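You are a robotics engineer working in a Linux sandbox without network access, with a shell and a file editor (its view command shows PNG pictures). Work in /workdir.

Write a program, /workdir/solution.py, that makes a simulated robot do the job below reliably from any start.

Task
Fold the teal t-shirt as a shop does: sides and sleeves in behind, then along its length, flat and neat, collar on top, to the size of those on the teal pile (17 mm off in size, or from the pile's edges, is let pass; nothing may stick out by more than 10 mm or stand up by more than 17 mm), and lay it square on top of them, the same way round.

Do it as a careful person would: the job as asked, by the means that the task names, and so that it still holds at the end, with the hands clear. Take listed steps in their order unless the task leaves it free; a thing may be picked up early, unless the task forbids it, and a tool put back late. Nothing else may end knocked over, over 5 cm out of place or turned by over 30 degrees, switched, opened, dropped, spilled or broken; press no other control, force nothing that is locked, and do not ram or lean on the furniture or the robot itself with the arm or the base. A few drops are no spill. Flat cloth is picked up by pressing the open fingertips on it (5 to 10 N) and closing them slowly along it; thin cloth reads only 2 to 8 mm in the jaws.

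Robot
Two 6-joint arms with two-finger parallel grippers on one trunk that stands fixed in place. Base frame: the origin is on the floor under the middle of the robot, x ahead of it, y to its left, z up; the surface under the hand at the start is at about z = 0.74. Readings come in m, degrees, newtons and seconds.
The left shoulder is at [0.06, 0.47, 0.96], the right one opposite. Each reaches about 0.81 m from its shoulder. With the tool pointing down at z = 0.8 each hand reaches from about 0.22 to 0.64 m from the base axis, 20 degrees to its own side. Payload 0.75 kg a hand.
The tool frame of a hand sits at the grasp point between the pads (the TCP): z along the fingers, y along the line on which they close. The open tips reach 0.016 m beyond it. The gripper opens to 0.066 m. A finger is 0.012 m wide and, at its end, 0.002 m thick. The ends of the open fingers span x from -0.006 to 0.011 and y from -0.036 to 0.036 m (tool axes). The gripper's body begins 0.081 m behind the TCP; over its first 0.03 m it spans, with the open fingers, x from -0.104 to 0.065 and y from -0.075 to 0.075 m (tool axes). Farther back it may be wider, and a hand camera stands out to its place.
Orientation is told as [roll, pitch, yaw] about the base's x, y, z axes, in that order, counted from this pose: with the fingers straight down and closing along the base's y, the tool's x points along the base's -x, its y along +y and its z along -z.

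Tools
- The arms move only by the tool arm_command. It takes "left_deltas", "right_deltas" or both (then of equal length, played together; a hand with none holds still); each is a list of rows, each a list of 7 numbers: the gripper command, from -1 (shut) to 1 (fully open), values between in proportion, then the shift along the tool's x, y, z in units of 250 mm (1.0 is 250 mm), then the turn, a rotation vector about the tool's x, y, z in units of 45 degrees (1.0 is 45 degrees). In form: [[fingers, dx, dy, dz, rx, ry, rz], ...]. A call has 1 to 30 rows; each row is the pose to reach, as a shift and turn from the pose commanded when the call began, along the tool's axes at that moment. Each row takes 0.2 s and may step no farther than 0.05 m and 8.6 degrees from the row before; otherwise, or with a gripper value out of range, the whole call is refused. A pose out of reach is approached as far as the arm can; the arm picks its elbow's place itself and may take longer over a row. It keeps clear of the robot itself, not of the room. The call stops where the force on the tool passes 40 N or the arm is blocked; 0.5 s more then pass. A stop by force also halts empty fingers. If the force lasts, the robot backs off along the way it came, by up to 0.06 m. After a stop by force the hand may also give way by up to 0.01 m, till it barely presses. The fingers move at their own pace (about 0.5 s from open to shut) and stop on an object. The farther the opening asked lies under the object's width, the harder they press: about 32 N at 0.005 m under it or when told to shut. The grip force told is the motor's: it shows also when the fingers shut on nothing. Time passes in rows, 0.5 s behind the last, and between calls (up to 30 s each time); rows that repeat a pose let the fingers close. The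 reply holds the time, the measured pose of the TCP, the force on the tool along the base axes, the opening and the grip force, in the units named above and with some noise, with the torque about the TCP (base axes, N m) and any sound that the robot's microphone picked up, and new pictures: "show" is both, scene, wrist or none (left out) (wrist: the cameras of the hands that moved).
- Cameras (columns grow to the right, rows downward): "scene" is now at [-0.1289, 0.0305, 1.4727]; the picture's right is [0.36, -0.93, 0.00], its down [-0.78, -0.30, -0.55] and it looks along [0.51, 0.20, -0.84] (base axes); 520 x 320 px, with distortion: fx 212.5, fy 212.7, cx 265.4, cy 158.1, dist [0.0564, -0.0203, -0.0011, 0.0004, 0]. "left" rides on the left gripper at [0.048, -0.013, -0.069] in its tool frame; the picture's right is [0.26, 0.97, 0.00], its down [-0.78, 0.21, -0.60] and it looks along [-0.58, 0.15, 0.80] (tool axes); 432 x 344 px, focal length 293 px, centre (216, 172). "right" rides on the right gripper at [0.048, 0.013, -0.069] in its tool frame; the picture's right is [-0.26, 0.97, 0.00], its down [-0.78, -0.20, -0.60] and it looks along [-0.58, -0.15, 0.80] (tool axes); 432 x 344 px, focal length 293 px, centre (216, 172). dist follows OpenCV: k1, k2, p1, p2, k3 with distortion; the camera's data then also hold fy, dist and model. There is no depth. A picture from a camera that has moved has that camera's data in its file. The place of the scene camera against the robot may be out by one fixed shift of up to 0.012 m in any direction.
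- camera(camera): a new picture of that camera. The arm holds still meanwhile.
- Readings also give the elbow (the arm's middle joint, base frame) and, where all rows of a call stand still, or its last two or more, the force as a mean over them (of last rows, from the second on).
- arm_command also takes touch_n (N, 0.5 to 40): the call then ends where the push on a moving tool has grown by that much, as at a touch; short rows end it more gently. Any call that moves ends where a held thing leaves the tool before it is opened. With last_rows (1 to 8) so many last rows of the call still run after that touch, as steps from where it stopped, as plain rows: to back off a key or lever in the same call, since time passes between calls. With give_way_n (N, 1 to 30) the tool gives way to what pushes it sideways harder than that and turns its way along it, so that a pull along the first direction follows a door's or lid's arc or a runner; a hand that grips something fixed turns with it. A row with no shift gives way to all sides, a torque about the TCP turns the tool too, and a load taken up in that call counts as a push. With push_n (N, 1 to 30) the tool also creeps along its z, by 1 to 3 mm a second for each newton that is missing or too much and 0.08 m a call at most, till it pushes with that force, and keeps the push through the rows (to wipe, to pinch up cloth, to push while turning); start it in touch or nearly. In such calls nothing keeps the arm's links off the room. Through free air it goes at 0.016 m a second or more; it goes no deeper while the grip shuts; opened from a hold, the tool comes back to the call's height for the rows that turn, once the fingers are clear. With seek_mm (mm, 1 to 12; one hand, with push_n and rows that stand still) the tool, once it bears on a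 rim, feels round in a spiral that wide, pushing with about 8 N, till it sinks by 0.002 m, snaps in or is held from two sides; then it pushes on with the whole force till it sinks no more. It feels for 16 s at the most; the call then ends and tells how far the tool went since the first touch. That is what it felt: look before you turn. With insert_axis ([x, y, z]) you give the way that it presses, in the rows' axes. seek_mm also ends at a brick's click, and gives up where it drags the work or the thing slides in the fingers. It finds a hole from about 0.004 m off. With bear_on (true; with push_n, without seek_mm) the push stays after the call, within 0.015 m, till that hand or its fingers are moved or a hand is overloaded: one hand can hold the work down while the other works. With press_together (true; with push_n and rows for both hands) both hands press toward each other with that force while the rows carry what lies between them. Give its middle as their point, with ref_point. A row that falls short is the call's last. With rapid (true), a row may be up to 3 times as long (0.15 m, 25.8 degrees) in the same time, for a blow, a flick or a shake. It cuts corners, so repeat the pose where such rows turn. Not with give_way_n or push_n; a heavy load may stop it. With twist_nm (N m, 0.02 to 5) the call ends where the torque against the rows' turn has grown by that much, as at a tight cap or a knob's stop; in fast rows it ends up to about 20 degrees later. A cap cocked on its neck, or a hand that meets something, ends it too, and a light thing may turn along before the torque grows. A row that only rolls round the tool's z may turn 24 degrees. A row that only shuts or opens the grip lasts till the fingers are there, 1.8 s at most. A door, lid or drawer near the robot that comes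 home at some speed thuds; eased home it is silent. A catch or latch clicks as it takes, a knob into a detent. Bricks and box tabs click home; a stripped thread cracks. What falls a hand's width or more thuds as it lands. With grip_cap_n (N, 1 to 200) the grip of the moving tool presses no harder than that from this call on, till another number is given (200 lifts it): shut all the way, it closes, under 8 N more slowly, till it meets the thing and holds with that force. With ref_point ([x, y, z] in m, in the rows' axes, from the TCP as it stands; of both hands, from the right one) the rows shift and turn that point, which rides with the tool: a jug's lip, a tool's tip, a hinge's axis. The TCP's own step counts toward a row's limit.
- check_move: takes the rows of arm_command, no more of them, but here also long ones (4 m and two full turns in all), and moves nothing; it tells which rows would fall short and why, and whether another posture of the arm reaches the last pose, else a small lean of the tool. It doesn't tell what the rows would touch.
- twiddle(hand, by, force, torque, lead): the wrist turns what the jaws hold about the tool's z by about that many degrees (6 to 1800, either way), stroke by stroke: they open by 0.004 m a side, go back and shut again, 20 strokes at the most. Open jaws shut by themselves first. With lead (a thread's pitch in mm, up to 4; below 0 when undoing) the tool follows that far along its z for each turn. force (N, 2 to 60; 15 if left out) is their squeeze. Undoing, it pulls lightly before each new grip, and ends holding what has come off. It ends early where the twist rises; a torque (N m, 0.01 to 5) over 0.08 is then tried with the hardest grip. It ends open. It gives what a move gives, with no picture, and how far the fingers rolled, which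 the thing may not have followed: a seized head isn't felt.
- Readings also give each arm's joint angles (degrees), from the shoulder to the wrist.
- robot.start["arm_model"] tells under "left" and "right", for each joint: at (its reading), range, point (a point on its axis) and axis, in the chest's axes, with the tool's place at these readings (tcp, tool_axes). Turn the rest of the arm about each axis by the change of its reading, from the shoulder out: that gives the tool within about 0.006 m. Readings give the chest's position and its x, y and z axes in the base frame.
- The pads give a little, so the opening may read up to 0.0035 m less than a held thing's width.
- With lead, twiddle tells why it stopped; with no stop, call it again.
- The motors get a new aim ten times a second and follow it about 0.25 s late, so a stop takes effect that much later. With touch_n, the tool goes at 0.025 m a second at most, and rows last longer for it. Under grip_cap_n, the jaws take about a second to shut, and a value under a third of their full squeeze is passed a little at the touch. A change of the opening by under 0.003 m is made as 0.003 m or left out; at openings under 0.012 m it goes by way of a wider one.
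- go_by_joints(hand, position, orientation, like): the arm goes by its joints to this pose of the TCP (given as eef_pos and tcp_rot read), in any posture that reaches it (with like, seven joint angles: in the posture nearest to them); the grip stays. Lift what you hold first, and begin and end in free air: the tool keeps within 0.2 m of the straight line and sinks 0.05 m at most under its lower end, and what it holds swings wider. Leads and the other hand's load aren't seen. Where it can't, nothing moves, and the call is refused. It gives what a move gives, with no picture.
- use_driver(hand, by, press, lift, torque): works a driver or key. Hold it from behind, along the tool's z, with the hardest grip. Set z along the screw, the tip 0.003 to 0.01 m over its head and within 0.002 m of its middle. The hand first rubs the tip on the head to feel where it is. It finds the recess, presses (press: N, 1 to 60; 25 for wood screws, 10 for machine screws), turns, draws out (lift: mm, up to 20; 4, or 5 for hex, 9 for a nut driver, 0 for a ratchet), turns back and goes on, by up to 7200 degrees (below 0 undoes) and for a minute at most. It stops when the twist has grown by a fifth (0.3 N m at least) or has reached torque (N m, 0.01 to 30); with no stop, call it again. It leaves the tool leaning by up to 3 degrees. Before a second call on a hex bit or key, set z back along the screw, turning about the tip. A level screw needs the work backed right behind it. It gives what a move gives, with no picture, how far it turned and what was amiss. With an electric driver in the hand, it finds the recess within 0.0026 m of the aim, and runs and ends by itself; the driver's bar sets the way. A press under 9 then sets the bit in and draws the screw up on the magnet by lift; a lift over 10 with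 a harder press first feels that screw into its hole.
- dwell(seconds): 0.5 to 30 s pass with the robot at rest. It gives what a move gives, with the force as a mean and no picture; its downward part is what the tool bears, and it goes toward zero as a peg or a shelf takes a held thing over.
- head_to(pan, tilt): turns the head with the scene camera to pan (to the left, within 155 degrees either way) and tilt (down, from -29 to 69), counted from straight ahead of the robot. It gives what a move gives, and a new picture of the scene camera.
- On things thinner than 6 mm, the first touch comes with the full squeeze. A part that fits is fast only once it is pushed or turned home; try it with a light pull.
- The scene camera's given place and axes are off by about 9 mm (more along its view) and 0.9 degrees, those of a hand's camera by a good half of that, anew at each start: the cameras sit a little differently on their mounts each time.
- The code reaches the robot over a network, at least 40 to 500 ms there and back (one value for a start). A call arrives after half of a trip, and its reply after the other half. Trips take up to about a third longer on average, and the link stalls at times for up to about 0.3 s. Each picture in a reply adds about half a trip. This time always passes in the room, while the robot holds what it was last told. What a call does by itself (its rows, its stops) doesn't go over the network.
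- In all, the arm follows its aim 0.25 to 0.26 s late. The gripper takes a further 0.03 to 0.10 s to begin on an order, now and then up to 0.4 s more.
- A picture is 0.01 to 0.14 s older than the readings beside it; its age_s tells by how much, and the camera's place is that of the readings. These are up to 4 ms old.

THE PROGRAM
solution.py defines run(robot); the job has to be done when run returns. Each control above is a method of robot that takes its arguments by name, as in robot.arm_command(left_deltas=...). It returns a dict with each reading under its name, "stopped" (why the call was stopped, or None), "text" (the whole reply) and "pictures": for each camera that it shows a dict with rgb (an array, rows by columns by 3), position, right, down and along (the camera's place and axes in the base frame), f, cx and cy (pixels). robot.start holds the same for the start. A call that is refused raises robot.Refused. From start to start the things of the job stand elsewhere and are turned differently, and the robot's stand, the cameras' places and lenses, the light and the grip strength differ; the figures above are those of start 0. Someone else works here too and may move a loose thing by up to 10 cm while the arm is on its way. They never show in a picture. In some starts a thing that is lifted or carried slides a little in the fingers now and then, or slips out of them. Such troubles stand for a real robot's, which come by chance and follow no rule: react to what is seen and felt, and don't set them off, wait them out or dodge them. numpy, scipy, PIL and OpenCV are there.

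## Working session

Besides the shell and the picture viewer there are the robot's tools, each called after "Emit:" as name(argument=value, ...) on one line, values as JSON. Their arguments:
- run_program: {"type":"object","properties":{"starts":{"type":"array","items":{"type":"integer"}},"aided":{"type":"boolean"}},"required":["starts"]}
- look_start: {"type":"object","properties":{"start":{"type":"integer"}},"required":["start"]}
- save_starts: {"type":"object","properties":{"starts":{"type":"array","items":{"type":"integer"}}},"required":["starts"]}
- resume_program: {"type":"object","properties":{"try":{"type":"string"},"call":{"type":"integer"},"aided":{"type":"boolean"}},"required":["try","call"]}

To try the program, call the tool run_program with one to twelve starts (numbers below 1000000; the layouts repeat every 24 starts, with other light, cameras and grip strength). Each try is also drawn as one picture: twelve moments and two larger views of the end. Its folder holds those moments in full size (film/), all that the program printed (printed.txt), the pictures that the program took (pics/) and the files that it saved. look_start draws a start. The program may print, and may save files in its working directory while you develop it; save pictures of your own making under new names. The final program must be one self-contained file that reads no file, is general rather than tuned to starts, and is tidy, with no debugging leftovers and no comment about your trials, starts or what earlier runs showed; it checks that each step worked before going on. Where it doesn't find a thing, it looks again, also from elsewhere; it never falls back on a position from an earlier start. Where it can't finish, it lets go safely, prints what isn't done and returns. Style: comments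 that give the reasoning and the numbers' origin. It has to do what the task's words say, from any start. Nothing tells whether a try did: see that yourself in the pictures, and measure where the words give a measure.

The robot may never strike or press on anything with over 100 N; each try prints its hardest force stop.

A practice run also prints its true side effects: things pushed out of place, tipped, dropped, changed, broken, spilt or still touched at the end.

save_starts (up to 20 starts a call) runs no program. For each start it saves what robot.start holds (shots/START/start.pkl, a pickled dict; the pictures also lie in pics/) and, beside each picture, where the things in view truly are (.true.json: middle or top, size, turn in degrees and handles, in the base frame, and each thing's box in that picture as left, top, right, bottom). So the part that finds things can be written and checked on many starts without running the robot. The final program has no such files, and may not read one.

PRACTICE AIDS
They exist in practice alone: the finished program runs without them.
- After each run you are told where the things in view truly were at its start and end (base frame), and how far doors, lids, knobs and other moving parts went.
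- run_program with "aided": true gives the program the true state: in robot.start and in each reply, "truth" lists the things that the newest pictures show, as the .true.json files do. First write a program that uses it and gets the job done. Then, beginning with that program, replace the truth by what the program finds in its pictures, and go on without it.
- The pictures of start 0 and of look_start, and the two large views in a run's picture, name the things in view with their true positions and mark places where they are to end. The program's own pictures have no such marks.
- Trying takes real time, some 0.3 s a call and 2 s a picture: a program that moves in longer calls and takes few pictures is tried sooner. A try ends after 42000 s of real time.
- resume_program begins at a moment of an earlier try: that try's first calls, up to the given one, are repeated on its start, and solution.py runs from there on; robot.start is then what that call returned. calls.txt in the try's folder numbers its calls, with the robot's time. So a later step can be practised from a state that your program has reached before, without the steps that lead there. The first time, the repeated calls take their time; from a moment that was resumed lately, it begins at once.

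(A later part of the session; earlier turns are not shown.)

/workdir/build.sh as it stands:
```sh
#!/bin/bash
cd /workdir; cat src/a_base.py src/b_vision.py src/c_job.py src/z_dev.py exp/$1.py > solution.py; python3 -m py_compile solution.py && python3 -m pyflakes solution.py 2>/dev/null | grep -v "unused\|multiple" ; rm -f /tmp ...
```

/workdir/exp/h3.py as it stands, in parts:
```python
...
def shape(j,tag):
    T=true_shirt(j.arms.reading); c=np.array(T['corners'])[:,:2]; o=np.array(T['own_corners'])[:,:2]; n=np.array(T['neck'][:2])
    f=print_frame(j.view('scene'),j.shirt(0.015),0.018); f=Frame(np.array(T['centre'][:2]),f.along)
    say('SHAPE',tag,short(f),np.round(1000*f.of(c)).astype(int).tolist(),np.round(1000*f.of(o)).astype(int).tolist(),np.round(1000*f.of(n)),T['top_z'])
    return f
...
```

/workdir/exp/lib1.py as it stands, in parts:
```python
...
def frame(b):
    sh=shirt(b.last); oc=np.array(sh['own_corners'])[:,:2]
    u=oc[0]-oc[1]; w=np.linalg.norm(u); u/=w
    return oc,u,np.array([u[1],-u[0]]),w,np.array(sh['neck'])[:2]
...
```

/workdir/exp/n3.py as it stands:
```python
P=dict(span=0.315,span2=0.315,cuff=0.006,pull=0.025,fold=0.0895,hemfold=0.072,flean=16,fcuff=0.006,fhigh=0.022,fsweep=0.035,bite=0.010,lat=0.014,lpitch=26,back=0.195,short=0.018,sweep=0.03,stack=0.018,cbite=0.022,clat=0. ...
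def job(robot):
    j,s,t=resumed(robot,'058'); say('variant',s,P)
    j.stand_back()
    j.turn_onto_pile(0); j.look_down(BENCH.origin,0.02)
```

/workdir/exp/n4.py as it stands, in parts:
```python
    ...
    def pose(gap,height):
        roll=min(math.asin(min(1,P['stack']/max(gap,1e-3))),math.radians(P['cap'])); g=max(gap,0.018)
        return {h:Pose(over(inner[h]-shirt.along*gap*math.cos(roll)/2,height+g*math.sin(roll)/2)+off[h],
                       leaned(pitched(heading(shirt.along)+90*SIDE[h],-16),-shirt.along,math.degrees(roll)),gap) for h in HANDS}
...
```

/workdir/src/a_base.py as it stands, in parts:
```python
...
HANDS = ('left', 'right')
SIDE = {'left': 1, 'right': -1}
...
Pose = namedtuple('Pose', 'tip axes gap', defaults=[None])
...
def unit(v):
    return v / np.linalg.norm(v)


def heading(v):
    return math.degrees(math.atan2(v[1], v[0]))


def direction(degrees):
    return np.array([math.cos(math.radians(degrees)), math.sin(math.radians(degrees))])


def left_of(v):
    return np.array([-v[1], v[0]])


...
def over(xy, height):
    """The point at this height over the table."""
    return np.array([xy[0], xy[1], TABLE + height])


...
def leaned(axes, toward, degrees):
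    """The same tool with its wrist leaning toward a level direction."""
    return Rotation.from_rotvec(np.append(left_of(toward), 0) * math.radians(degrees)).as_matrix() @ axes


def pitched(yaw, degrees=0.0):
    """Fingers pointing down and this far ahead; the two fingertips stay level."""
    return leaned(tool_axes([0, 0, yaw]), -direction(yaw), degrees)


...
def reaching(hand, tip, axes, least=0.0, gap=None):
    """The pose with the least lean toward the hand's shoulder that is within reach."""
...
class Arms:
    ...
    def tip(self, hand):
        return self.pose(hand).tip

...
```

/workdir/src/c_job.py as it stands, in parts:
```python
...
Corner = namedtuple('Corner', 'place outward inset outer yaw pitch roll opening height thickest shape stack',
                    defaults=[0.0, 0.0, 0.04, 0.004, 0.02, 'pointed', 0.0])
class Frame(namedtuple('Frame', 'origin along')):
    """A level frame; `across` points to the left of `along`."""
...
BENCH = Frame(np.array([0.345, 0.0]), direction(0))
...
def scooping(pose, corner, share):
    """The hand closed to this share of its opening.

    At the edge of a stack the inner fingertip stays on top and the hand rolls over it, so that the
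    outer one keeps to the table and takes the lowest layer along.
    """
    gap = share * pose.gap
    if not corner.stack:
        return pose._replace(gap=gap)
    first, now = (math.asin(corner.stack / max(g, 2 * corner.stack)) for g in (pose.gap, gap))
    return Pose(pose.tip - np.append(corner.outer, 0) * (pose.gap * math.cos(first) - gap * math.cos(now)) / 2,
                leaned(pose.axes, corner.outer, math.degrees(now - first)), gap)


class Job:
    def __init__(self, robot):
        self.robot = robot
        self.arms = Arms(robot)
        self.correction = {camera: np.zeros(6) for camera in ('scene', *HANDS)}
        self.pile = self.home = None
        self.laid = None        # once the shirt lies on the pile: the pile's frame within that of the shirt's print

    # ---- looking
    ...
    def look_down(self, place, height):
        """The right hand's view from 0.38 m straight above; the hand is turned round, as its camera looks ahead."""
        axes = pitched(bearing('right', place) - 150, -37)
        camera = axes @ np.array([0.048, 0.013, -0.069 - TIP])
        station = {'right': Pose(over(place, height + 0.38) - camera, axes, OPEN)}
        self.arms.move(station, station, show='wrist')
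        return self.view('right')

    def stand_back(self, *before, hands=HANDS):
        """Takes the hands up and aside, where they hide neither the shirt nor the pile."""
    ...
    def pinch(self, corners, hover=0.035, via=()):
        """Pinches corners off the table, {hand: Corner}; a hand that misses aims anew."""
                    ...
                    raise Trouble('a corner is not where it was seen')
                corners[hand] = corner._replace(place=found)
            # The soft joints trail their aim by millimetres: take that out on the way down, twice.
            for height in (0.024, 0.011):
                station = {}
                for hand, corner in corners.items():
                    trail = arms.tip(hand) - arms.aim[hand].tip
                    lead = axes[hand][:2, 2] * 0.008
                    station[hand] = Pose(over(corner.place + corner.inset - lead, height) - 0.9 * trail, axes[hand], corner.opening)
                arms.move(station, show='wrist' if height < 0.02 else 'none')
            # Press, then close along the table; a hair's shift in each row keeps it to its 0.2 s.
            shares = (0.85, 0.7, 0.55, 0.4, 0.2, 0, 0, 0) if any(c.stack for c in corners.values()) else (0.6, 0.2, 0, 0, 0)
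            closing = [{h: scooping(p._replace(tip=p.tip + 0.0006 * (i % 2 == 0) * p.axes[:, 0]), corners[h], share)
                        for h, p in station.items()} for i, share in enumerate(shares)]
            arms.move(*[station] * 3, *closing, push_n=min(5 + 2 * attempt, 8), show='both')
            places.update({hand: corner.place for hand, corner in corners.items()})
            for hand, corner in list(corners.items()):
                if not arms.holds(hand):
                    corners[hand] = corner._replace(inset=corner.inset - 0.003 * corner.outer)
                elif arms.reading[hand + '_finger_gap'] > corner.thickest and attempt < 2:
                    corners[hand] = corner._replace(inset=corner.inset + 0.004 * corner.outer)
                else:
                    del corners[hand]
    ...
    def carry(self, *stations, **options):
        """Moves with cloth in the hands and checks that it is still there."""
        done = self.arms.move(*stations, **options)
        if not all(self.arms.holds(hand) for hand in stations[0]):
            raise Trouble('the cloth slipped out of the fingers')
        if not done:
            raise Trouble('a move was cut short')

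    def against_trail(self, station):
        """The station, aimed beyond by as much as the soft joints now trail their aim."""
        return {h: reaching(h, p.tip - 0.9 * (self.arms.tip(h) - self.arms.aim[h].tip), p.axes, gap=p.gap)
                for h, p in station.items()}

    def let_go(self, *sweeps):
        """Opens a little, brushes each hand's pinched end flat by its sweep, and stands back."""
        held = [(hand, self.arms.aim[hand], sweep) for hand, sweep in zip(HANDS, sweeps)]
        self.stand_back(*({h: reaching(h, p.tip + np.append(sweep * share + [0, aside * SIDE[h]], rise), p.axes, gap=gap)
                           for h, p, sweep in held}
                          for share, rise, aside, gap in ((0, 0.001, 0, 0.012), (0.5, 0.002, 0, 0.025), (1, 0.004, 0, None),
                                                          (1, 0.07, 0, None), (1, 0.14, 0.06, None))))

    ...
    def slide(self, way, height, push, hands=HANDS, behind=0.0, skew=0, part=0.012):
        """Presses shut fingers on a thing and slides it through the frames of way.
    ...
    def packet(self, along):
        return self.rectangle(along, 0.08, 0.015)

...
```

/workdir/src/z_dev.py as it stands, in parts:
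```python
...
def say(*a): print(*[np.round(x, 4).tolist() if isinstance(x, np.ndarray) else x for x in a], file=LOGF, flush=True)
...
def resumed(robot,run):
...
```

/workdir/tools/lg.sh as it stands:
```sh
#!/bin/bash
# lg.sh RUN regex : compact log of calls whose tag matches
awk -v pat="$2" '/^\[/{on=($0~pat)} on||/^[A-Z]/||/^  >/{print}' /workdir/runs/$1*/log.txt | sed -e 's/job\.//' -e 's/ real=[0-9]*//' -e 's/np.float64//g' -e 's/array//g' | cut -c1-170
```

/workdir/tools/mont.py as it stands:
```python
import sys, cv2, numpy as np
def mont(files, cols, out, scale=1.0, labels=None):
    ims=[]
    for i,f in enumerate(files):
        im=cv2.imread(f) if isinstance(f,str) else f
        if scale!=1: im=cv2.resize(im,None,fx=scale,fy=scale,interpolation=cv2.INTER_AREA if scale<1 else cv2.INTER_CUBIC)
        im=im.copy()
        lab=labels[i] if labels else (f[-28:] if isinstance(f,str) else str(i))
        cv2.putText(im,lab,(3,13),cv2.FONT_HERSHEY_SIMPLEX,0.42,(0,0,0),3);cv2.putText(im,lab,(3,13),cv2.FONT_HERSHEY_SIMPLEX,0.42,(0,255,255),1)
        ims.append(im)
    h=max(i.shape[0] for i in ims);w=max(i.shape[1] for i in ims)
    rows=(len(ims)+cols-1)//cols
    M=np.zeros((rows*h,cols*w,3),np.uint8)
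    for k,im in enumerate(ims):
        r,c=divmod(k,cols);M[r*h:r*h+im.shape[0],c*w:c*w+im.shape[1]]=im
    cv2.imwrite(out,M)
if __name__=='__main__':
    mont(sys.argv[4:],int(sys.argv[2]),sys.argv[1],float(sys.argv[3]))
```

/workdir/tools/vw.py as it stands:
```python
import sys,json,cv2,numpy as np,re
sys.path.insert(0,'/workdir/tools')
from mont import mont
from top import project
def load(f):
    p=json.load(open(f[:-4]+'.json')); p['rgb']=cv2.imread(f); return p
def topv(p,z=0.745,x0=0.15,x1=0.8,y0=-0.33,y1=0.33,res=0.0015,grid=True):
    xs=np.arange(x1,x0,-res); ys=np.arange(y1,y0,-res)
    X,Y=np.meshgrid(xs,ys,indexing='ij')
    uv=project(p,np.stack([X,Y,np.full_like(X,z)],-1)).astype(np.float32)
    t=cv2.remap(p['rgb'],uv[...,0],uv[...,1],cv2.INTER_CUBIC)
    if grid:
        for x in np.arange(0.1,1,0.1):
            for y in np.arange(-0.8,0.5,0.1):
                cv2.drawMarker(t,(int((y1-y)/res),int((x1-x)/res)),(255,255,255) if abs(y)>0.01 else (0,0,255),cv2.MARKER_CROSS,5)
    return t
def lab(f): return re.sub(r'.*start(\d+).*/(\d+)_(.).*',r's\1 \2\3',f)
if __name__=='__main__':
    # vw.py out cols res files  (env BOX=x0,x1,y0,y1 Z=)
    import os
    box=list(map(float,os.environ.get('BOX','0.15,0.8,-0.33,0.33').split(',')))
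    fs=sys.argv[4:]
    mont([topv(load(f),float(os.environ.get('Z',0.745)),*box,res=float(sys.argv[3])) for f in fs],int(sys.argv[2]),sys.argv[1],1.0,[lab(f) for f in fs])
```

```bash
cd /workdir && tools/lg.sh 060 'scoop' | tail -32; python3 tools/seq.py v/a.png 7 0.85 'l:scoop:1,l:scoop:2,l:scoop:3,l:scoop:4,l:scoop:5,l:scoop:6,l:scoop:7,r:scoop:1,r:scoop:2,r:scoop:3,r:scoop:4,r:scoop:5,r:scoop:6,r:scoop:7' 060
```

```text
[3] scoop both t=174.3  
     left tip [0.5374, 0.069, 0.7626] [-15.8, 15.2, 83.4] err [6, 8, -1] F [-0.8, -0.3, -0.9] gap 0.056  
     right tip [0.5373, -0.0638, 0.7652] [16.9, 15.6, -88.9] err [5, -2, 3] F [-1.0, 0.2, 0.7] gap 0.056  
     shirt [[0.517, 0.022, 0.745], [0.516, -0.04, 0.745], [0.603, 0.03, 0.75], [0.601, -0.042, 0.761]] [0.515, -0.002, 0.742] 0.774
[4] scoop both t=175.2  
     left tip [0.5392, 0.0675, 0.7519] [-16.6, 15.7, 83.3] err [10, 7, 10] F [-4.3, 5.5, 16.2] gap 0.0566  
     right tip [0.5385, -0.0629, 0.7489] [17.4, 16.1, -88.8] err [8, 1, 10] F [-1.7, -1.9, 6.6] gap 0.056  
     shirt [[0.517, 0.022, 0.745], [0.518, -0.037, 0.744], [0.603, 0.03, 0.75], [0.601, -0.042, 0.761]] [0.515, -0.002, 0.742] 0.774
[5] scoop both t=176.3  
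     left tip [0.5395, 0.0663, 0.7519] [-19.6, 14.9, 82.1] err [5, 6, 10] F [-10.8, 10.8, 18.6] gap 0.047  
     right tip [0.5455, -0.0606, 0.7492] [21.1, 16.2, -87.7] err [9, 4, 10] F [-1.7, 0.6, 9.7] gap 0.0458  
     shirt [[0.518, 0.02, 0.745], [0.528, -0.036, 0.744], [0.603, 0.031, 0.75], [0.602, -0.043, 0.76]] [0.518, -0.004, 0.742] 0.774
[6] scoop both t=177.3 stopped in row 2 (left hand): the force on the tool passed its limit at 40 N (the readings are from after the stop); the commanded pose is now the 
     left tip [0.5411, 0.0644, 0.7513] [-22.2, 14.4, 81.3] err [2, 4, 9] F [-1.1, 0.5, 2.2] gap 0.0344  
     right tip [0.5459, -0.0592, 0.7526] [23.6, 16.0, -87.4] err [5, 5, 14] F [-2.1, -1.5, 1.0] gap 0.0358  
     shirt [[0.519, 0.019, 0.745], [0.533, -0.036, 0.745], [0.604, 0.031, 0.75], [0.604, -0.043, 0.76]] [0.521, -0.005, 0.742] 0.775
[7] scoop both t=179.1  
     left tip [0.552, 0.0606, 0.7513] [-33.6, 14.5, 78.4] err [7, 0, 10] F [-1.6, 1.9, 4.7] gap 0.0246  
     right tip [0.5543, -0.0578, 0.7509] [34.3, 15.0, -84.3] err [8, 7, 13] F [-0.8, 0.7, 8.9] gap 0.0252  
     shirt [[0.527, 0.019, 0.746], [0.544, -0.037, 0.744], [0.611, 0.03, 0.75], [0.61, -0.043, 0.761]] [0.53, -0.004, 0.742] 0.78
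[8] scoop both t=180.2  
     left tip [0.5522, 0.0595, 0.7489] [-33.6, 14.5, 78.2] err [3, 0, 10] F [-5.4, 4.7, 5.9] gap 0.0152  
     right tip [0.5539, -0.0584, 0.7487] [34.1, 14.6, -83.9] err [3, 7, 13] F [-3.2, -1.8, 8.3] gap 0.0156  
     shirt [[0.528, 0.019, 0.749], [0.544, -0.037, 0.744], [0.611, 0.03, 0.75], [0.609, -0.042, 0.761]] [0.53, -0.004, 0.742] 0.778
[9] scoop both t=181.8  
     left tip [0.557, 0.0548, 0.7493] [-33.5, 14.6, 78.1] err [1, -5, 10] F [-3.4, 3.2, 5.1] gap 0.0084  
     right tip [0.5599, -0.0581, 0.749] [34.2, 14.7, -83.8] err [2, 7, 13] F [-3.7, -1.3, 8.1] gap 0.0076  
     shirt [[0.53, 0.016, 0.752], [0.548, -0.04, 0.744], [0.611, 0.031, 0.75], [0.608, -0.041, 0.761]] [0.532, -0.008, 0.742] 0.778
[10] scoop.carry both t=183.3  
     left tip [0.557, 0.0555, 0.8116] [-4.8, 20.2, 89.7] err [0, 1, 2] F [-4.3, 2.9, -0.1] gap 0.008  
     right tip [0.5619, -0.0604, 0.8074] [4.9, 19.5, -87.4] err [2, -2, -3] F [-4.3, -2.3, 0.5] gap 0.007  
     shirt [[0.534, 0.024, 0.823], [0.548, -0.038, 0.801], [0.592, 0.037, 0.759], [0.602, -0.034, 0.788]] [0.534, -0.006, 0.808] 0.84
```

View /workdir/v/a.png

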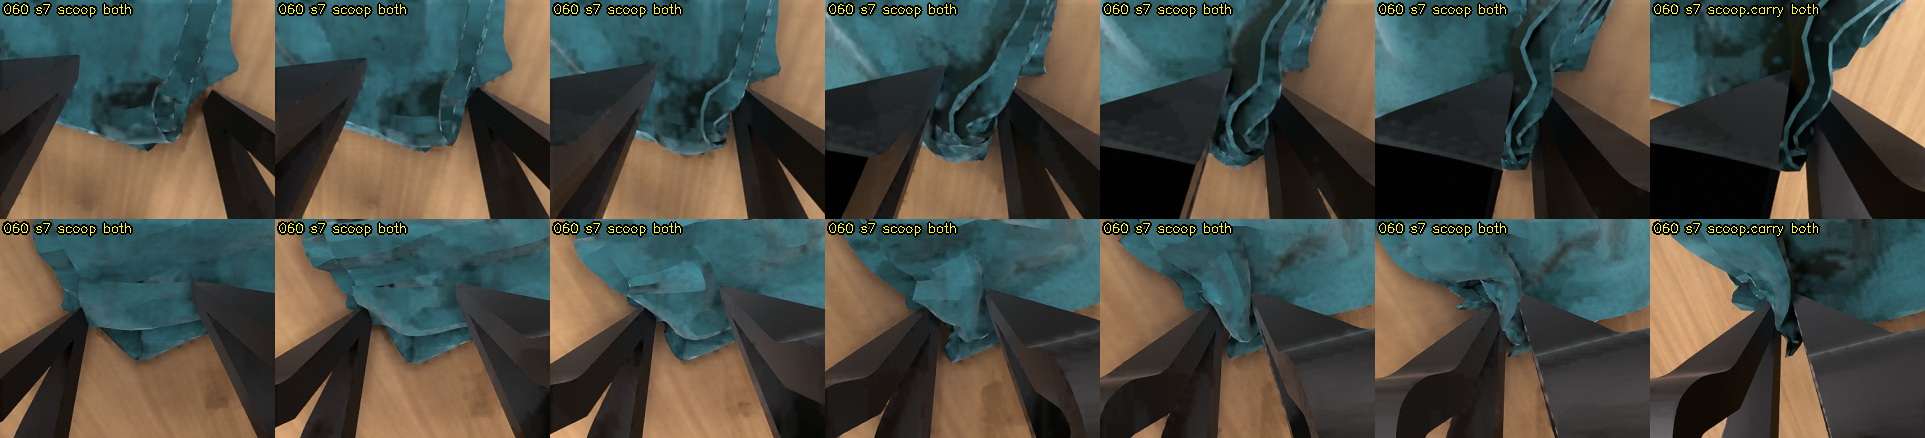

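```bash
cd /workdir && python3 - <<'E'
p='src/c_job.py'; s=open(p).read()
old=s[s.index("    first, now = (math.asin(corner.stack"):s.index("class Job:")]
new='''    first, now = (math.asin(corner.stack / max(g, 2 * corner.stack)) for g in (pose.gap, gap))
    inward = (pose.gap * math.cos(first) - gap * math.cos(now)) / 2
    down = (corner.stack - max(gap, 0.012) * math.sin(now)) / 2
    return Pose(pose.tip - np.append(inward * corner.outer, down), leaned(pose.axes, corner.outer, math.degrees(now - first)), gap)


'''
s=s.replace(old,new)
s=s.replace("station[hand] = Pose(over(corner.place + corner.inset - lead, height) - 0.9 * trail","station[hand] = Pose(over(corner.place + corner.inset - lead, height + corner.stack / 2) - 0.9 * trail")
s=s.replace("push_n=min(5 + 2 * attempt, 8)","push_n=min(6 + attempt, 8)")
open(p,'w').write(s)
E
sed -i 's/stack=0.018,cbite=0.022,clat=0.028/stack=0.015,cbite=0.034,clat=0.03/' exp/n3.py; python3 tools/dry4.py n3 | tail -3; ./build.sh n3
```

```text
turn_onto_pile.pinch                               {'slack': 0.007, 'j7': 124.762, 'bend': 13.5, 'gap': 0.076, 'near': 0.26, 'low': 0.025}
turn_onto_pile.carry                               {'slack': 0.005, 'j7': 154.907, 'bend': 25.289, 'gap': 0.061, 'near': 0.43, 'low': 0.055}
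turn_onto_pile.let_go.stand_back                   {'slack': 0.007, 'j7': 127.39, 'bend': 78.473, 'gap': 0.061, 'near': 0.241, 'low': 0.14}
```

Emit:
resume_program(try="058_start7", call=59, aided=true)

```text
start 7: the program ran to its end; ended at 194 s after 11 calls; force stops 0; side effects: none; picture: runs/061_start7/film.png
truly, at the start (base frame, m): teal t-shirt middle [0.464, -0.069, 0.768], its own corners (two of the hem, then the upper outer ends) [[0.412, -0.03, 0.742], [0.407, -0.121, 0.742], [0.425, -0.158, 0.741], [0.454, 0.023, 0.741]], the middle of its top edge [0.549, -0.125, 0.742], 20% lying open; folded teal t-shirt middle [0.427, -0.647, 0.792], turned -112.0 degrees; folded teal t-shirt middle [0.426, -0.655, 0.771], turned -110.0 degrees; folded teal t-shirt middle [0.433, -0.649, 0.75], turned -113.0 degrees
truly, at the end (base frame, m): teal t-shirt middle [0.341, -0.003, 0.756], its own corners (two of the hem, then the upper outer ends) [[0.423, 0.025, 0.76], [0.448, -0.029, 0.768], [0.322, 0.019, 0.767], [0.337, -0.014, 0.745]], the middle of its top edge [0.424, 0.0, 0.749], 27% lying open
```

```bash
cd /workdir && tools/lg.sh 061 'turn_onto_pile.(pinch!|carry|let)'; python3 tools/seq.py v/a.png 4 1.4 'l:turn_onto_pile.pinch!,r:turn_onto_pile.pinch!,s:turn_onto_pile.carry:0,s:turn_onto_pile.carry:1,l:turn_onto_pile.carry:2,r:turn_onto_pile.carry:2,s:turn_onto_pile.carry:2,r:look_down' 061
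```

```text
  > rectangle -> F(0.615,-0.002,-3.4) 0.232 0.1905
  > corner_close_up left [0.5043, 0.0945] -> [0.5045 0.1031]
  > corner_close_up right [0.4936, -0.0851] -> [ 0.5034 -0.0931]
[5] turn_onto_pile.pinch! both t=177.8  
     left tip [0.5607, 0.0723, 0.7512] [-33.6, 24.0, 71.6] err [0, -1, -1] F [-3.7, 1.9, 4.5] gap 0.0044  
     right tip [0.5672, -0.06, 0.7468] [32.8, 17.6, -82.2] err [7, 8, -4] F [-3.6, -2.0, 6.2] gap 0.0076  
     shirt [[0.534, 0.021, 0.747], [0.553, -0.036, 0.744], [0.62, 0.032, 0.75], [0.617, -0.04, 0.762]] [0.538, -0.003, 0.742] 0.775
[6] turn_onto_pile.carry both t=180.1  
     left tip [0.4636, 0.072, 0.8856] [0.7, 15.6, 90.7] err [4, 3, -14] F [2.6, -3.5, 0.7] gap 0.0042  
     right tip [0.4622, -0.0751, 0.8806] [-1.1, 15.1, -90.6] err [3, -6, -19] F [3.4, 3.3, -0.4] gap 0.0068  
     shirt [[0.452, 0.031, 0.888], [0.452, -0.044, 0.884], [0.468, 0.029, 0.804], [0.485, -0.042, 0.822]] [0.452, -0.004, 0.881] 0.91
[7] turn_onto_pile.carry both t=183.1  
     left tip [0.344, 0.0731, 0.827] [12.3, 15.3, 93.9] err [-1, 4, -3] F [-1.1, 1.3, -0.2] gap 0.0042  
     right tip [0.3438, -0.0764, 0.8221] [-12.7, 15.0, -94.0] err [-1, -7, -8] F [-1.4, -0.7, -0.3] gap 0.0066  
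     shirt [[0.334, 0.031, 0.83], [0.334, -0.044, 0.829], [0.293, 0.018, 0.76], [0.319, -0.013, 0.745]] [0.333, -0.004, 0.825] 0.853
[8] turn_onto_pile.carry both t=184.6  
     left tip [0.4131, 0.07, 0.7672] [20.9, 14.4, 96.2] err [-2, 4, -3] F [-3.5, 1.8, 0.3] gap 0.0042  
     right tip [0.4163, -0.0712, 0.7665] [-21.2, 13.9, -96.1] err [1, -9, -9] F [-2.6, -1.7, 0.9] gap 0.0064  
     shirt [[0.404, 0.03, 0.771], [0.405, -0.04, 0.778], [0.323, 0.019, 0.766], [0.337, -0.014, 0.745]] [0.401, -0.003, 0.771] 0.797
[9] turn_onto_pile.let_go.stand_back both t=189.5  
     left tip [0.3114, 0.4295, 1.104] [-2.1, -21.7, -11.0] err [0, 0, -2] F [1.1, -1.5, 0.7] gap 0.0636  
     right tip [0.313, -0.4321, 1.1015] [1.7, -21.6, 11.2] err [1, -3, -4] F [0.5, 0.5, 1.3] gap 0.0608  
     shirt [[0.423, 0.025, 0.76], [0.448, -0.029, 0.768], [0.322, 0.019, 0.767], [0.337, -0.014, 0.745]] [0.424, 0.0, 0.749] 0.792
[10] turn_onto_pile.let_go.stand_back both t=190.3  
     left tip [0.299, 0.4497, 1.1181] [-0.5, -24.8, -18.6] err [-1, 0, -2] F [1.2, 0.8, 1.1] gap 0.0636  
     right tip [0.301, -0.4518, 1.1154] [0.1, -24.7, 18.9] err [1, -2, -5] F [0.9, -0.1, 1.0] gap 0.0656  
     shirt [[0.423, 0.025, 0.76], [0.448, -0.029, 0.768], [0.322, 0.019, 0.767], [0.337, -0.014, 0.745]] [0.424, 0.0, 0.749] 0.792
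```

View /workdir/v/a.png

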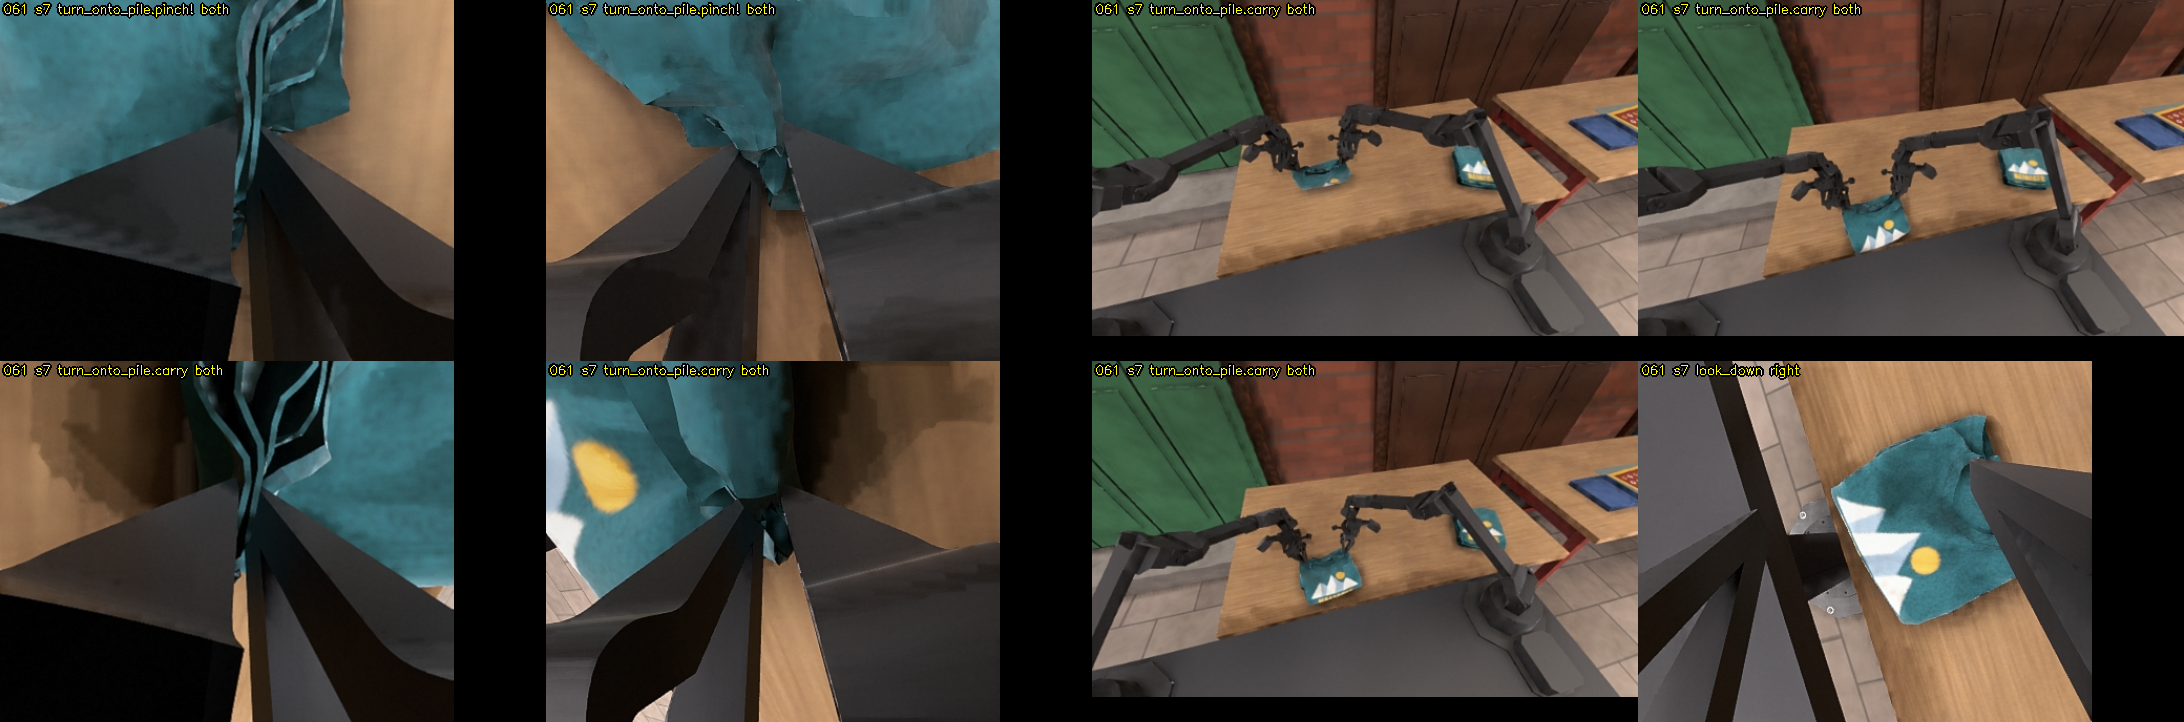

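```bash
cd /workdir && ls runs/061_start7 runs/061_start7/film; python3 - <<'E'
import pickle,cv2,numpy as np,glob
L=pickle.load(open('/workdir/runs/061_start7/log.pkl','rb'))
a=L[-1][1]['pictures']['right']['rgb'][...,::-1]; a=cv2.resize(a[30:290,150:420],None,fx=2.5,fy=2.5,interpolation=cv2.INTER_CUBIC)
b=L[-2][1]['pictures']['scene']['rgb'][...,::-1]; b=cv2.resize(b[170:280,170:290],None,fx=650/110,fy=650/110,interpolation=cv2.INTER_CUBIC)
cv2.imwrite('v/a.png',np.hstack([a,b[:a.shape[0]]]))
E
```

```text
runs/061_start7:
calls.txt
film
film.png
log.pkl
log.txt
pics
printed.txt
solution.py
state.pkl

runs/061_start7/film:
00_164s.png
01_167s.png
02_167s.png
03_168s.png
04_178s.png
05_180s.png
06_180s.png
07_183s.png
08_185s.png
09_190s.png
10_190s.png
11_194s.png
```

View /workdir/v/a.png

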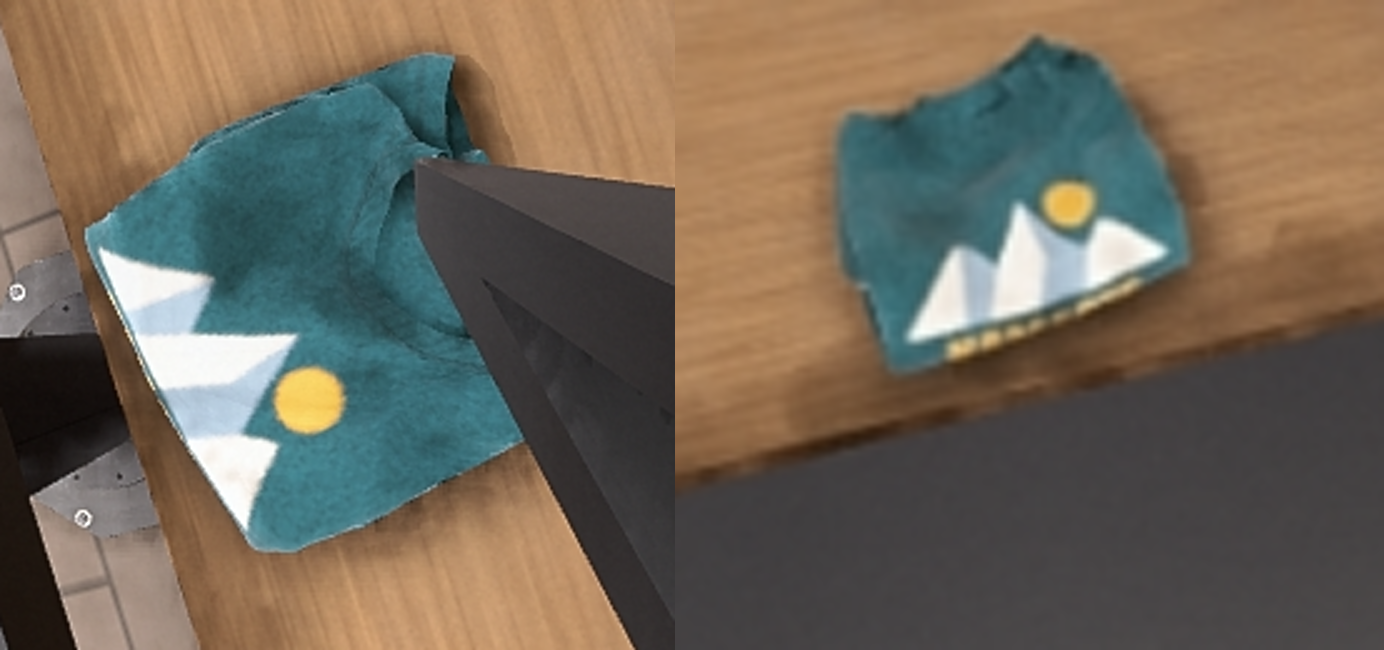

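```bash
cd /workdir && cat exp/k3.py; for f in h1 h2 h3 h4 k1 k2; do echo "== $f"; grep -n "carry\|^P=" exp/$f.py | cut -c1-260 | head -8; done; sed -n '/def package/,/def shove/p' src_old44/c_job.py
```

```text
P=dict(psi=-80,lat=0.022,bite=0.014,opening=0.04,taut=0.004,back=0.085,high=0.225,beyond=0.0,lean=22,sweep=0.035,step=0.14)

def trailing(self,station):
    return {h:reaching(h,p.tip-0.9*(self.arms.tip(h)-self.arms.aim[h].tip),p.axes,gap=p.gap) for h,p in station.items()}
def shift_strip(self):
    frame,length,width=self.rectangle(direction(P['psi']),0.17)
    now=Frame(frame.at(-length/2,0),frame.along); goal=Frame(np.array([0.352,0.125]),direction(-90))
    def pressed(frame,length):
        return {'left':Pose(over(frame.at(0.07,0),0.03),pitched(-50),0.0),'right':Pose(over(frame.at(length-0.07,0),0.02),pitched(50),0.0)}
    self.press([pressed(now,length),pressed(goal,length+0.012)],5,0.02)
def fold_length(self):
    frame, length, width = self.rectangle(direction(-90), 0.17)
    outline = self.shirt()
    yaw = {'left':heading(frame.along)+90,'right':heading(frame.along)+90+18}
    pitch = {'left': 0, 'right': 24}
    corners = {}
    for hand in HANDS:
        outward = unit(SIDE[hand] * frame.across - 0.8*frame.along)
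        corners[hand] = Corner(frame.at(-length/2+0.009,SIDE[hand]*(width/2-P['lat'])), -frame.along, P['bite'] * frame.along,
                               direction(yaw[hand]+90), yaw[hand], pitch=pitch[hand], roll=4, opening=P['opening'],height=0.006,shape='straight')
    self.pinch(corners, via=[{h: Pose(over(c.place + [0, 0.1 * SIDE[h]], 0.16), pitched(c.yaw, c.pitch)) for h, c in corners.items()}])
    truehem=lambda:np.mean(true_shirt(self.arms.reading)['own_corners'][:2],0)[:2]
    hem0=truehem(); off=frame.of(hem0)[1]
    grips = {hand: frame.of(self.arms.tip(hand)) for hand in HANDS}
    start = np.mean([grip[0] for grip in grips.values()])
    say('GRIPS',grips['left'],grips['right'],length,width)
    def collar(frame, along, height, slope, lean=0):
        t=direction(slope)
        return {h: reaching(h, over(frame.at(along + (grips[h][0] - start)*t[0], grips[h][1]+SIDE[h]*P['taut']), height-(grips[h][0] - start)*t[1]),
                            leaned(pitched(yaw[h], pitch[h]), frame.along, lean*(0.2 if h=='right' else -1))) for h in HANDS}
    self.carry(collar(frame,start-0.03, 0.09,45), step=0.035)
    self.carry(trailing(self,collar(frame,start - P['back'], P['high'],75)), step=0.035, show='both')
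    hem=truehem()-off*frame.across
    mid=(self.arms.tip('left')+self.arms.tip('right'))[:2]/2-np.mean([g[1] for g in grips.values()])*frame.across
    goal=Frame(hem,unit(hem-mid))
    say('HEM', short(goal), [goal.of(self.arms.tip(h)) for h in HANDS],[self.arms.tip(h)[2] for h in HANDS])
    e=P['beyond']
    self.carry(*[trailing(self,collar(goal,e+a,h,sl,l)) for a,h,sl,l in ((-0.175,0.195,95,0),(-0.095,0.115,100,4),(-0.03,0.055,120,14))], step=P['step'], turn=25, rapid=True, show='both')
    self.carry(trailing(self,collar(goal,e, 0.028,170, P['lean'])), step=0.03, show='both')
    self.let_go(P['sweep'] * frame.along)
    return Frame(goal.at(- 0.1, 0), frame.along)
def job(robot):
    j,s,t=resumed(robot,'04[4-9]'); say('variant',s,P)
    j.stand_back()
    if 'far_side' in t: shift_strip(j)
    f=fold_length(j); j.look_down(f.origin,0.02); j.stand_back()
== h1
1:P={}
== h2
1:P=dict(bite=0.008,high=0.16,lean=15,end=0.005)
== h3
1:P=dict(bite=0.008,high=0.16,lean=15,end=0.005)
== h4
1:P=dict(bite=0.008,high=0.16,lean=15,end=0.008,span=0.315)
== k1
1:P=dict(psi=-80,short=0.05,peak=0.165)
12:    self.carry(at(start-0.03,0.06),at((start+end)/2+0.02,P['peak']),at((start+end)/2-0.02,P['peak']),step=0.03,show='both')
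13:    self.carry(at(end+0.04,0.075),at(end,0.028),step=0.03,show='both')
== k2
1:P=dict(psi=-80,lat=0.02,bite=0.006,opening=0.04,taut=0.004,back=0.09,high=0.215,beyond=0.03,lean=8,diag=0,sweep=0.025)
26:    self.carry(collar(start-0.02, 0.06), collar(start - P['back'], P['high']), step=0.035, show='both')
30:    self.carry(collar(end - 0.2, P['high']), collar(end - 0.11, 0.125, 0), step=0.03, show='both')
31:    self.carry(collar(end - 0.045, 0.062, 4), collar(end, 0.028, P['lean']), step=0.03, show='both')
    def package(self, near):
        frame = self.folded(0.018, near)
        return Frame(frame.at(-0.015, 0), frame.along)

    def stage(self, near):
        """Turns the folded shirt's crease toward the robot and slides it out beyond the bench."""
        turned, goal = (Frame(BENCH.at(ahead, 0), BENCH.along) for ahead in (0.135, 0.275))
        self.slide([self.package(near), turned], 0.03, 4, behind=0.01, skew=40)
        self.slide([self.package(turned.origin), goal], 0.03, 4, behind=0.05, part=0.006)

    def fetch_pile(self):
        """Slides the pile onto the bench."""
        self.find_pile(self.pile.origin)
        way = [Frame(np.array(place), self.pile.along) for place in ((0.365, -0.28), (0.36, -0.165))]
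        self.slide([self.pile, *way], PILE_HEIGHT + 0.012, 10, ('right',))
        self.find_pile(way[-1].origin)
        self.slide([self.pile, Frame(BENCH.at(0, -0.12), BENCH.along), BENCH], PILE_HEIGHT + 0.012, 6)
        self.find_pile(BENCH.origin)

    def tow_onto_pile(self):
        """Takes the folded shirt by both ends of its crease and tows it onto the pile."""
        arms, pile = self.arms, self.pile
        shirt = self.package(BENCH.at(0.275, 0))
        say('SHIRT', short(shirt), 'PILE', short(self.pile))

        def crease_ends(frame, height):
            return {h: Corner(frame.at(-0.115, 0.09 * SIDE[h]), unit(SIDE[h] * frame.across - frame.along),
                              P['bite'] * frame.along - 0.02 * SIDE[h] * frame.across, -frame.along,
                              heading(frame.along) + 90 * SIDE[h], pitch=-14, roll=2, opening=0.045, height=height, shape='rounded')
                    for h in HANDS}

        def holding(frame, half, height, lean=0):
            return {h: reaching(h, over(frame.at(0, half * SIDE[h]), height),
                                leaned(pitched(heading(frame.along) + (90 - lean / 2) * SIDE[h], -14), -frame.along, lean)) for h in HANDS}
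        # The pile's corners are looked at from where the hands will let go, so the arms' own errors cancel.
        edge_ = Frame(pile.at(-0.11, 0), pile.along)
        arms.move(holding(edge_, 0.12, 0.22), *[holding(edge_, 0.065, 0.125)] * 2, show='wrist')
        ends = [self.corner_close_up(hand, corner) for hand, corner in crease_ends(pile, 0.052).items()]
        if any(end is None for end in ends):
            raise Trouble('the pile is not where it was seen')
        goal = Frame((ends[0] + ends[1]) / 2, pile.along)
        corners = crease_ends(shirt, 0.015)
        self.pinch(corners, hover=0.075, via=[holding(Frame(shirt.at(-0.12, 0), shirt.along), 0.075, 0.14)])
        left, right = (arms.tip(hand)[:2] for hand in HANDS)
        start, half = Frame((left + right) / 2, -left_of(unit(left - right))), np.linalg.norm(left - right) / 2

        def at(along, height, lean=0):
            return holding(Frame(goal.at(along, 0), goal.along), half, height, lean)
        self.carry(holding(start, half, 0.07), at(0.255, 0.13), at(0.19, P['high'], 10), step=0.025, show='both')
        tell(self, 'edge')
        self.carry(at(0.09, P['high'], 15), step=0.025, show='both')
        tell(self, 'mid')
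        self.carry(at(0.03, 0.12, P['lean']), at(P['end'], 0.085, P['lean']), step=0.02, show='both')
        tell(self, 'down')
        self.let_go(-0.012 * goal.along)
        top = self.folded(PILE_HEIGHT + 0.018, pile.origin)
        self.laid = Frame(top.of(pile.origin), direction(top.turn_to(pile)))

    def shove(self, hand, goal):
```

```bash
cd /workdir && head -1 exp/g2.py; cat > exp/n5.py <<'E'
P=dict(bite=0.008,lat=0.02,opening=0.045,roll=4,lean=20,out=0.60,step=0.045,end=0.035)
def flip(self):
    arms=self.arms
    shirt,length,_=self.packet(BENCH.along)
    def holding(frame, half, height, lean=0):
        return {h: reaching(h, over(frame.at(0, half * SIDE[h]), height),
                            leaned(pitched(heading(frame.along) + (90 - lean / 2) * SIDE[h], -14), -frame.along, lean)) for h in HANDS}
    corners={h:Corner(shirt.at(length/2-0.008,0.09*SIDE[h]),unit(SIDE[h]*shirt.across+shirt.along),-P['bite']*shirt.along-P['lat']*SIDE[h]*shirt.across,
                      shirt.along,heading(shirt.along)+90*SIDE[h],pitch=-14,roll=P['roll'],opening=P['opening'],height=0.015,shape='rounded') for h in HANDS}
    end=Frame(shirt.at(0.1,0),shirt.along)
    self.pinch(corners,hover=0.075,via=[holding(end,0.12,0.22),holding(end,0.075,0.14)])
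    left, right = (arms.tip(hand)[:2] for hand in HANDS)
    start, half = Frame((left + right) / 2, -left_of(unit(left - right))), np.linalg.norm(left - right) / 2
    def at(x,height,lean=0): return holding(Frame(np.array([x,0.0]),direction(0)),half+0.002,height,lean)
    o=P['out']
    self.carry(holding(start,half,0.08),at(start.origin[0]+0.01,0.27),at(o,0.27),step=P['step'],show='both')
    self.carry(at(o-0.02,0.21,5),at(o-0.08,0.15,10),at(o-0.18,0.08,15),step=P['step'],show='both')
    self.carry(self.against_trail(at(o-0.24,0.024,P['lean'])),step=0.025,show='both')
    self.let_go(np.array([-0.02,0]),np.array([-0.02,0]))
def job(robot):
    j,s,t=resumed(robot,'058'); say('variant',s,P)
    f=j.packet(BENCH.along)[0]
    j.slide([Frame(f.at(-0.03,0),f.along),Frame(np.array([0.335,0]),direction(0))],0.03,4,part=0.006)
    j.look_down(np.array([0.365,0]),0.02); j.stand_back()
    flip(j); j.look_down(np.array([0.45,0]),0.02)
E
./build.sh n5
```

```text
P=dict(span=0.315,span2=0.315,cuff=0.006,pull=0.025,psi=-80,fold=0.0895,hemfold=0.072,flean=16,back=0.12,beyond=0.033,bite=0.008,high=0.16,lean=15,end=0.006)
```

Emit:
resume_program(try="058_start7", call=59, aided=true)

```text
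start 7: the program ran to its end; ended at 215 s after 14 calls; force stops 0; side effects: none; picture: runs/062_start7/film.png
truly, at the start (base frame, m): teal t-shirt middle [0.464, -0.069, 0.768], its own corners (two of the hem, then the upper outer ends) [[0.412, -0.03, 0.742], [0.407, -0.121, 0.742], [0.425, -0.158, 0.741], [0.454, 0.023, 0.741]], the middle of its top edge [0.549, -0.125, 0.742], 20% lying open; folded teal t-shirt middle [0.427, -0.647, 0.792], turned -112.0 degrees; folded teal t-shirt middle [0.426, -0.655, 0.771], turned -110.0 degrees; folded teal t-shirt middle [0.433, -0.649, 0.75], turned -113.0 degrees
truly, at the end (base frame, m): teal t-shirt middle [0.433, 0.004, 0.753], its own corners (two of the hem, then the upper outer ends) [[0.515, 0.049, 0.745], [0.51, -0.082, 0.742], [0.467, 0.036, 0.756], [0.479, -0.029, 0.748]], the middle of its top edge [0.546, 0.003, 0.742], 30% lying open
```

```bash
cd /workdir && tools/lg.sh 062 'slide.press.stand|flip.(pinch!|carry|let)' | grep -v "^     \(left\|right\) tip .*gap 0.06"; python3 tools/seq.py v/a.png 4 1.4 'r:look_down:0,l:flip.pinch!,r:flip.pinch!,s:flip.carry:0,l:flip.carry:1,s:flip.carry:1,s:flip.carry:2,r:look_down:1' 062
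```

```text
  > rectangle -> F(0.615,-0.002,-3.3) 0.232 0.1905
[3] slide.press.stand_back both t=178.9  
     shirt [[0.282, 0.013, 0.745], [0.286, -0.043, 0.745], [0.369, 0.029, 0.749], [0.37, -0.042, 0.759]] [0.283, -0.007, 0.742] 0.774
  > rectangle -> F(0.381,-0.001,-0.0) 0.23 0.1886
  > corner_close_up left [0.488, 0.0888] -> [0.488  0.0948]
  > corner_close_up right [0.488, -0.0912] -> [ 0.491  -0.1042]
[9] flip.pinch! both t=195.7  
     left tip [0.4809, 0.0726, 0.7494] [6.3, 12.6, 90.6] err [-20, -3, -20] F [-4.1, 2.5, 6.2] gap 0.0076  
     right tip [0.4833, -0.0822, 0.7431] [-5.6, 12.7, -90.4] err [-15, 2, -23] F [-1.3, -2.1, 6.0] gap 0.0062  
     shirt [[0.304, 0.027, 0.745], [0.303, -0.045, 0.746], [0.386, 0.032, 0.75], [0.386, -0.04, 0.761]] [0.3, -0.002, 0.742] 0.774
[10] flip.carry both t=198.4  
     left tip [0.5951, 0.0801, 0.9982] [-22.2, 27.1, 82.1] err [-5, 1, -12] F [-4.1, 1.9, -1.9] gap 0.007  
     right tip [0.594, -0.077, 0.9974] [21.9, 26.9, -82.0] err [-6, 2, -13] F [-3.6, -2.1, -1.7] gap 0.006  
     shirt [[0.598, 0.034, 0.817], [0.604, -0.066, 0.809], [0.611, 0.03, 0.89], [0.607, -0.03, 0.873]] [0.646, -0.003, 0.807] 1.022
[11] flip.carry both t=200.6  
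     left tip [0.4199, 0.0826, 0.806] [-14.3, 10.5, 79.3] err [0, 3, -14] F [1.9, -2.8, -0.3] gap 0.007  
     right tip [0.4173, -0.0824, 0.8032] [14.0, 10.6, -79.3] err [-3, -3, -17] F [2.3, 2.5, -2.0] gap 0.006  
     shirt [[0.54, 0.042, 0.745], [0.518, -0.08, 0.742], [0.505, 0.034, 0.762], [0.505, -0.03, 0.754]] [0.579, -0.003, 0.742] 0.824
[12] flip.carry both t=202.1  
     left tip [0.3628, 0.0814, 0.7658] [-19.6, 8.9, 76.4] err [3, 5, -11] F [1.8, -2.9, -1.7] gap 0.007  
     right tip [0.3622, -0.0812, 0.764] [18.8, 8.7, -76.2] err [0, -5, -15] F [1.8, 1.3, 0.5] gap 0.006  
     shirt [[0.515, 0.049, 0.746], [0.51, -0.082, 0.743], [0.467, 0.036, 0.757], [0.478, -0.029, 0.748]] [0.546, 0.003, 0.742] 0.784
[13] flip.let_go.stand_back both t=211.3  
     shirt [[0.515, 0.049, 0.745], [0.51, -0.082, 0.742], [0.467, 0.036, 0.756], [0.479, -0.029, 0.748]] [0.546, 0.003, 0.742] 0.78
```

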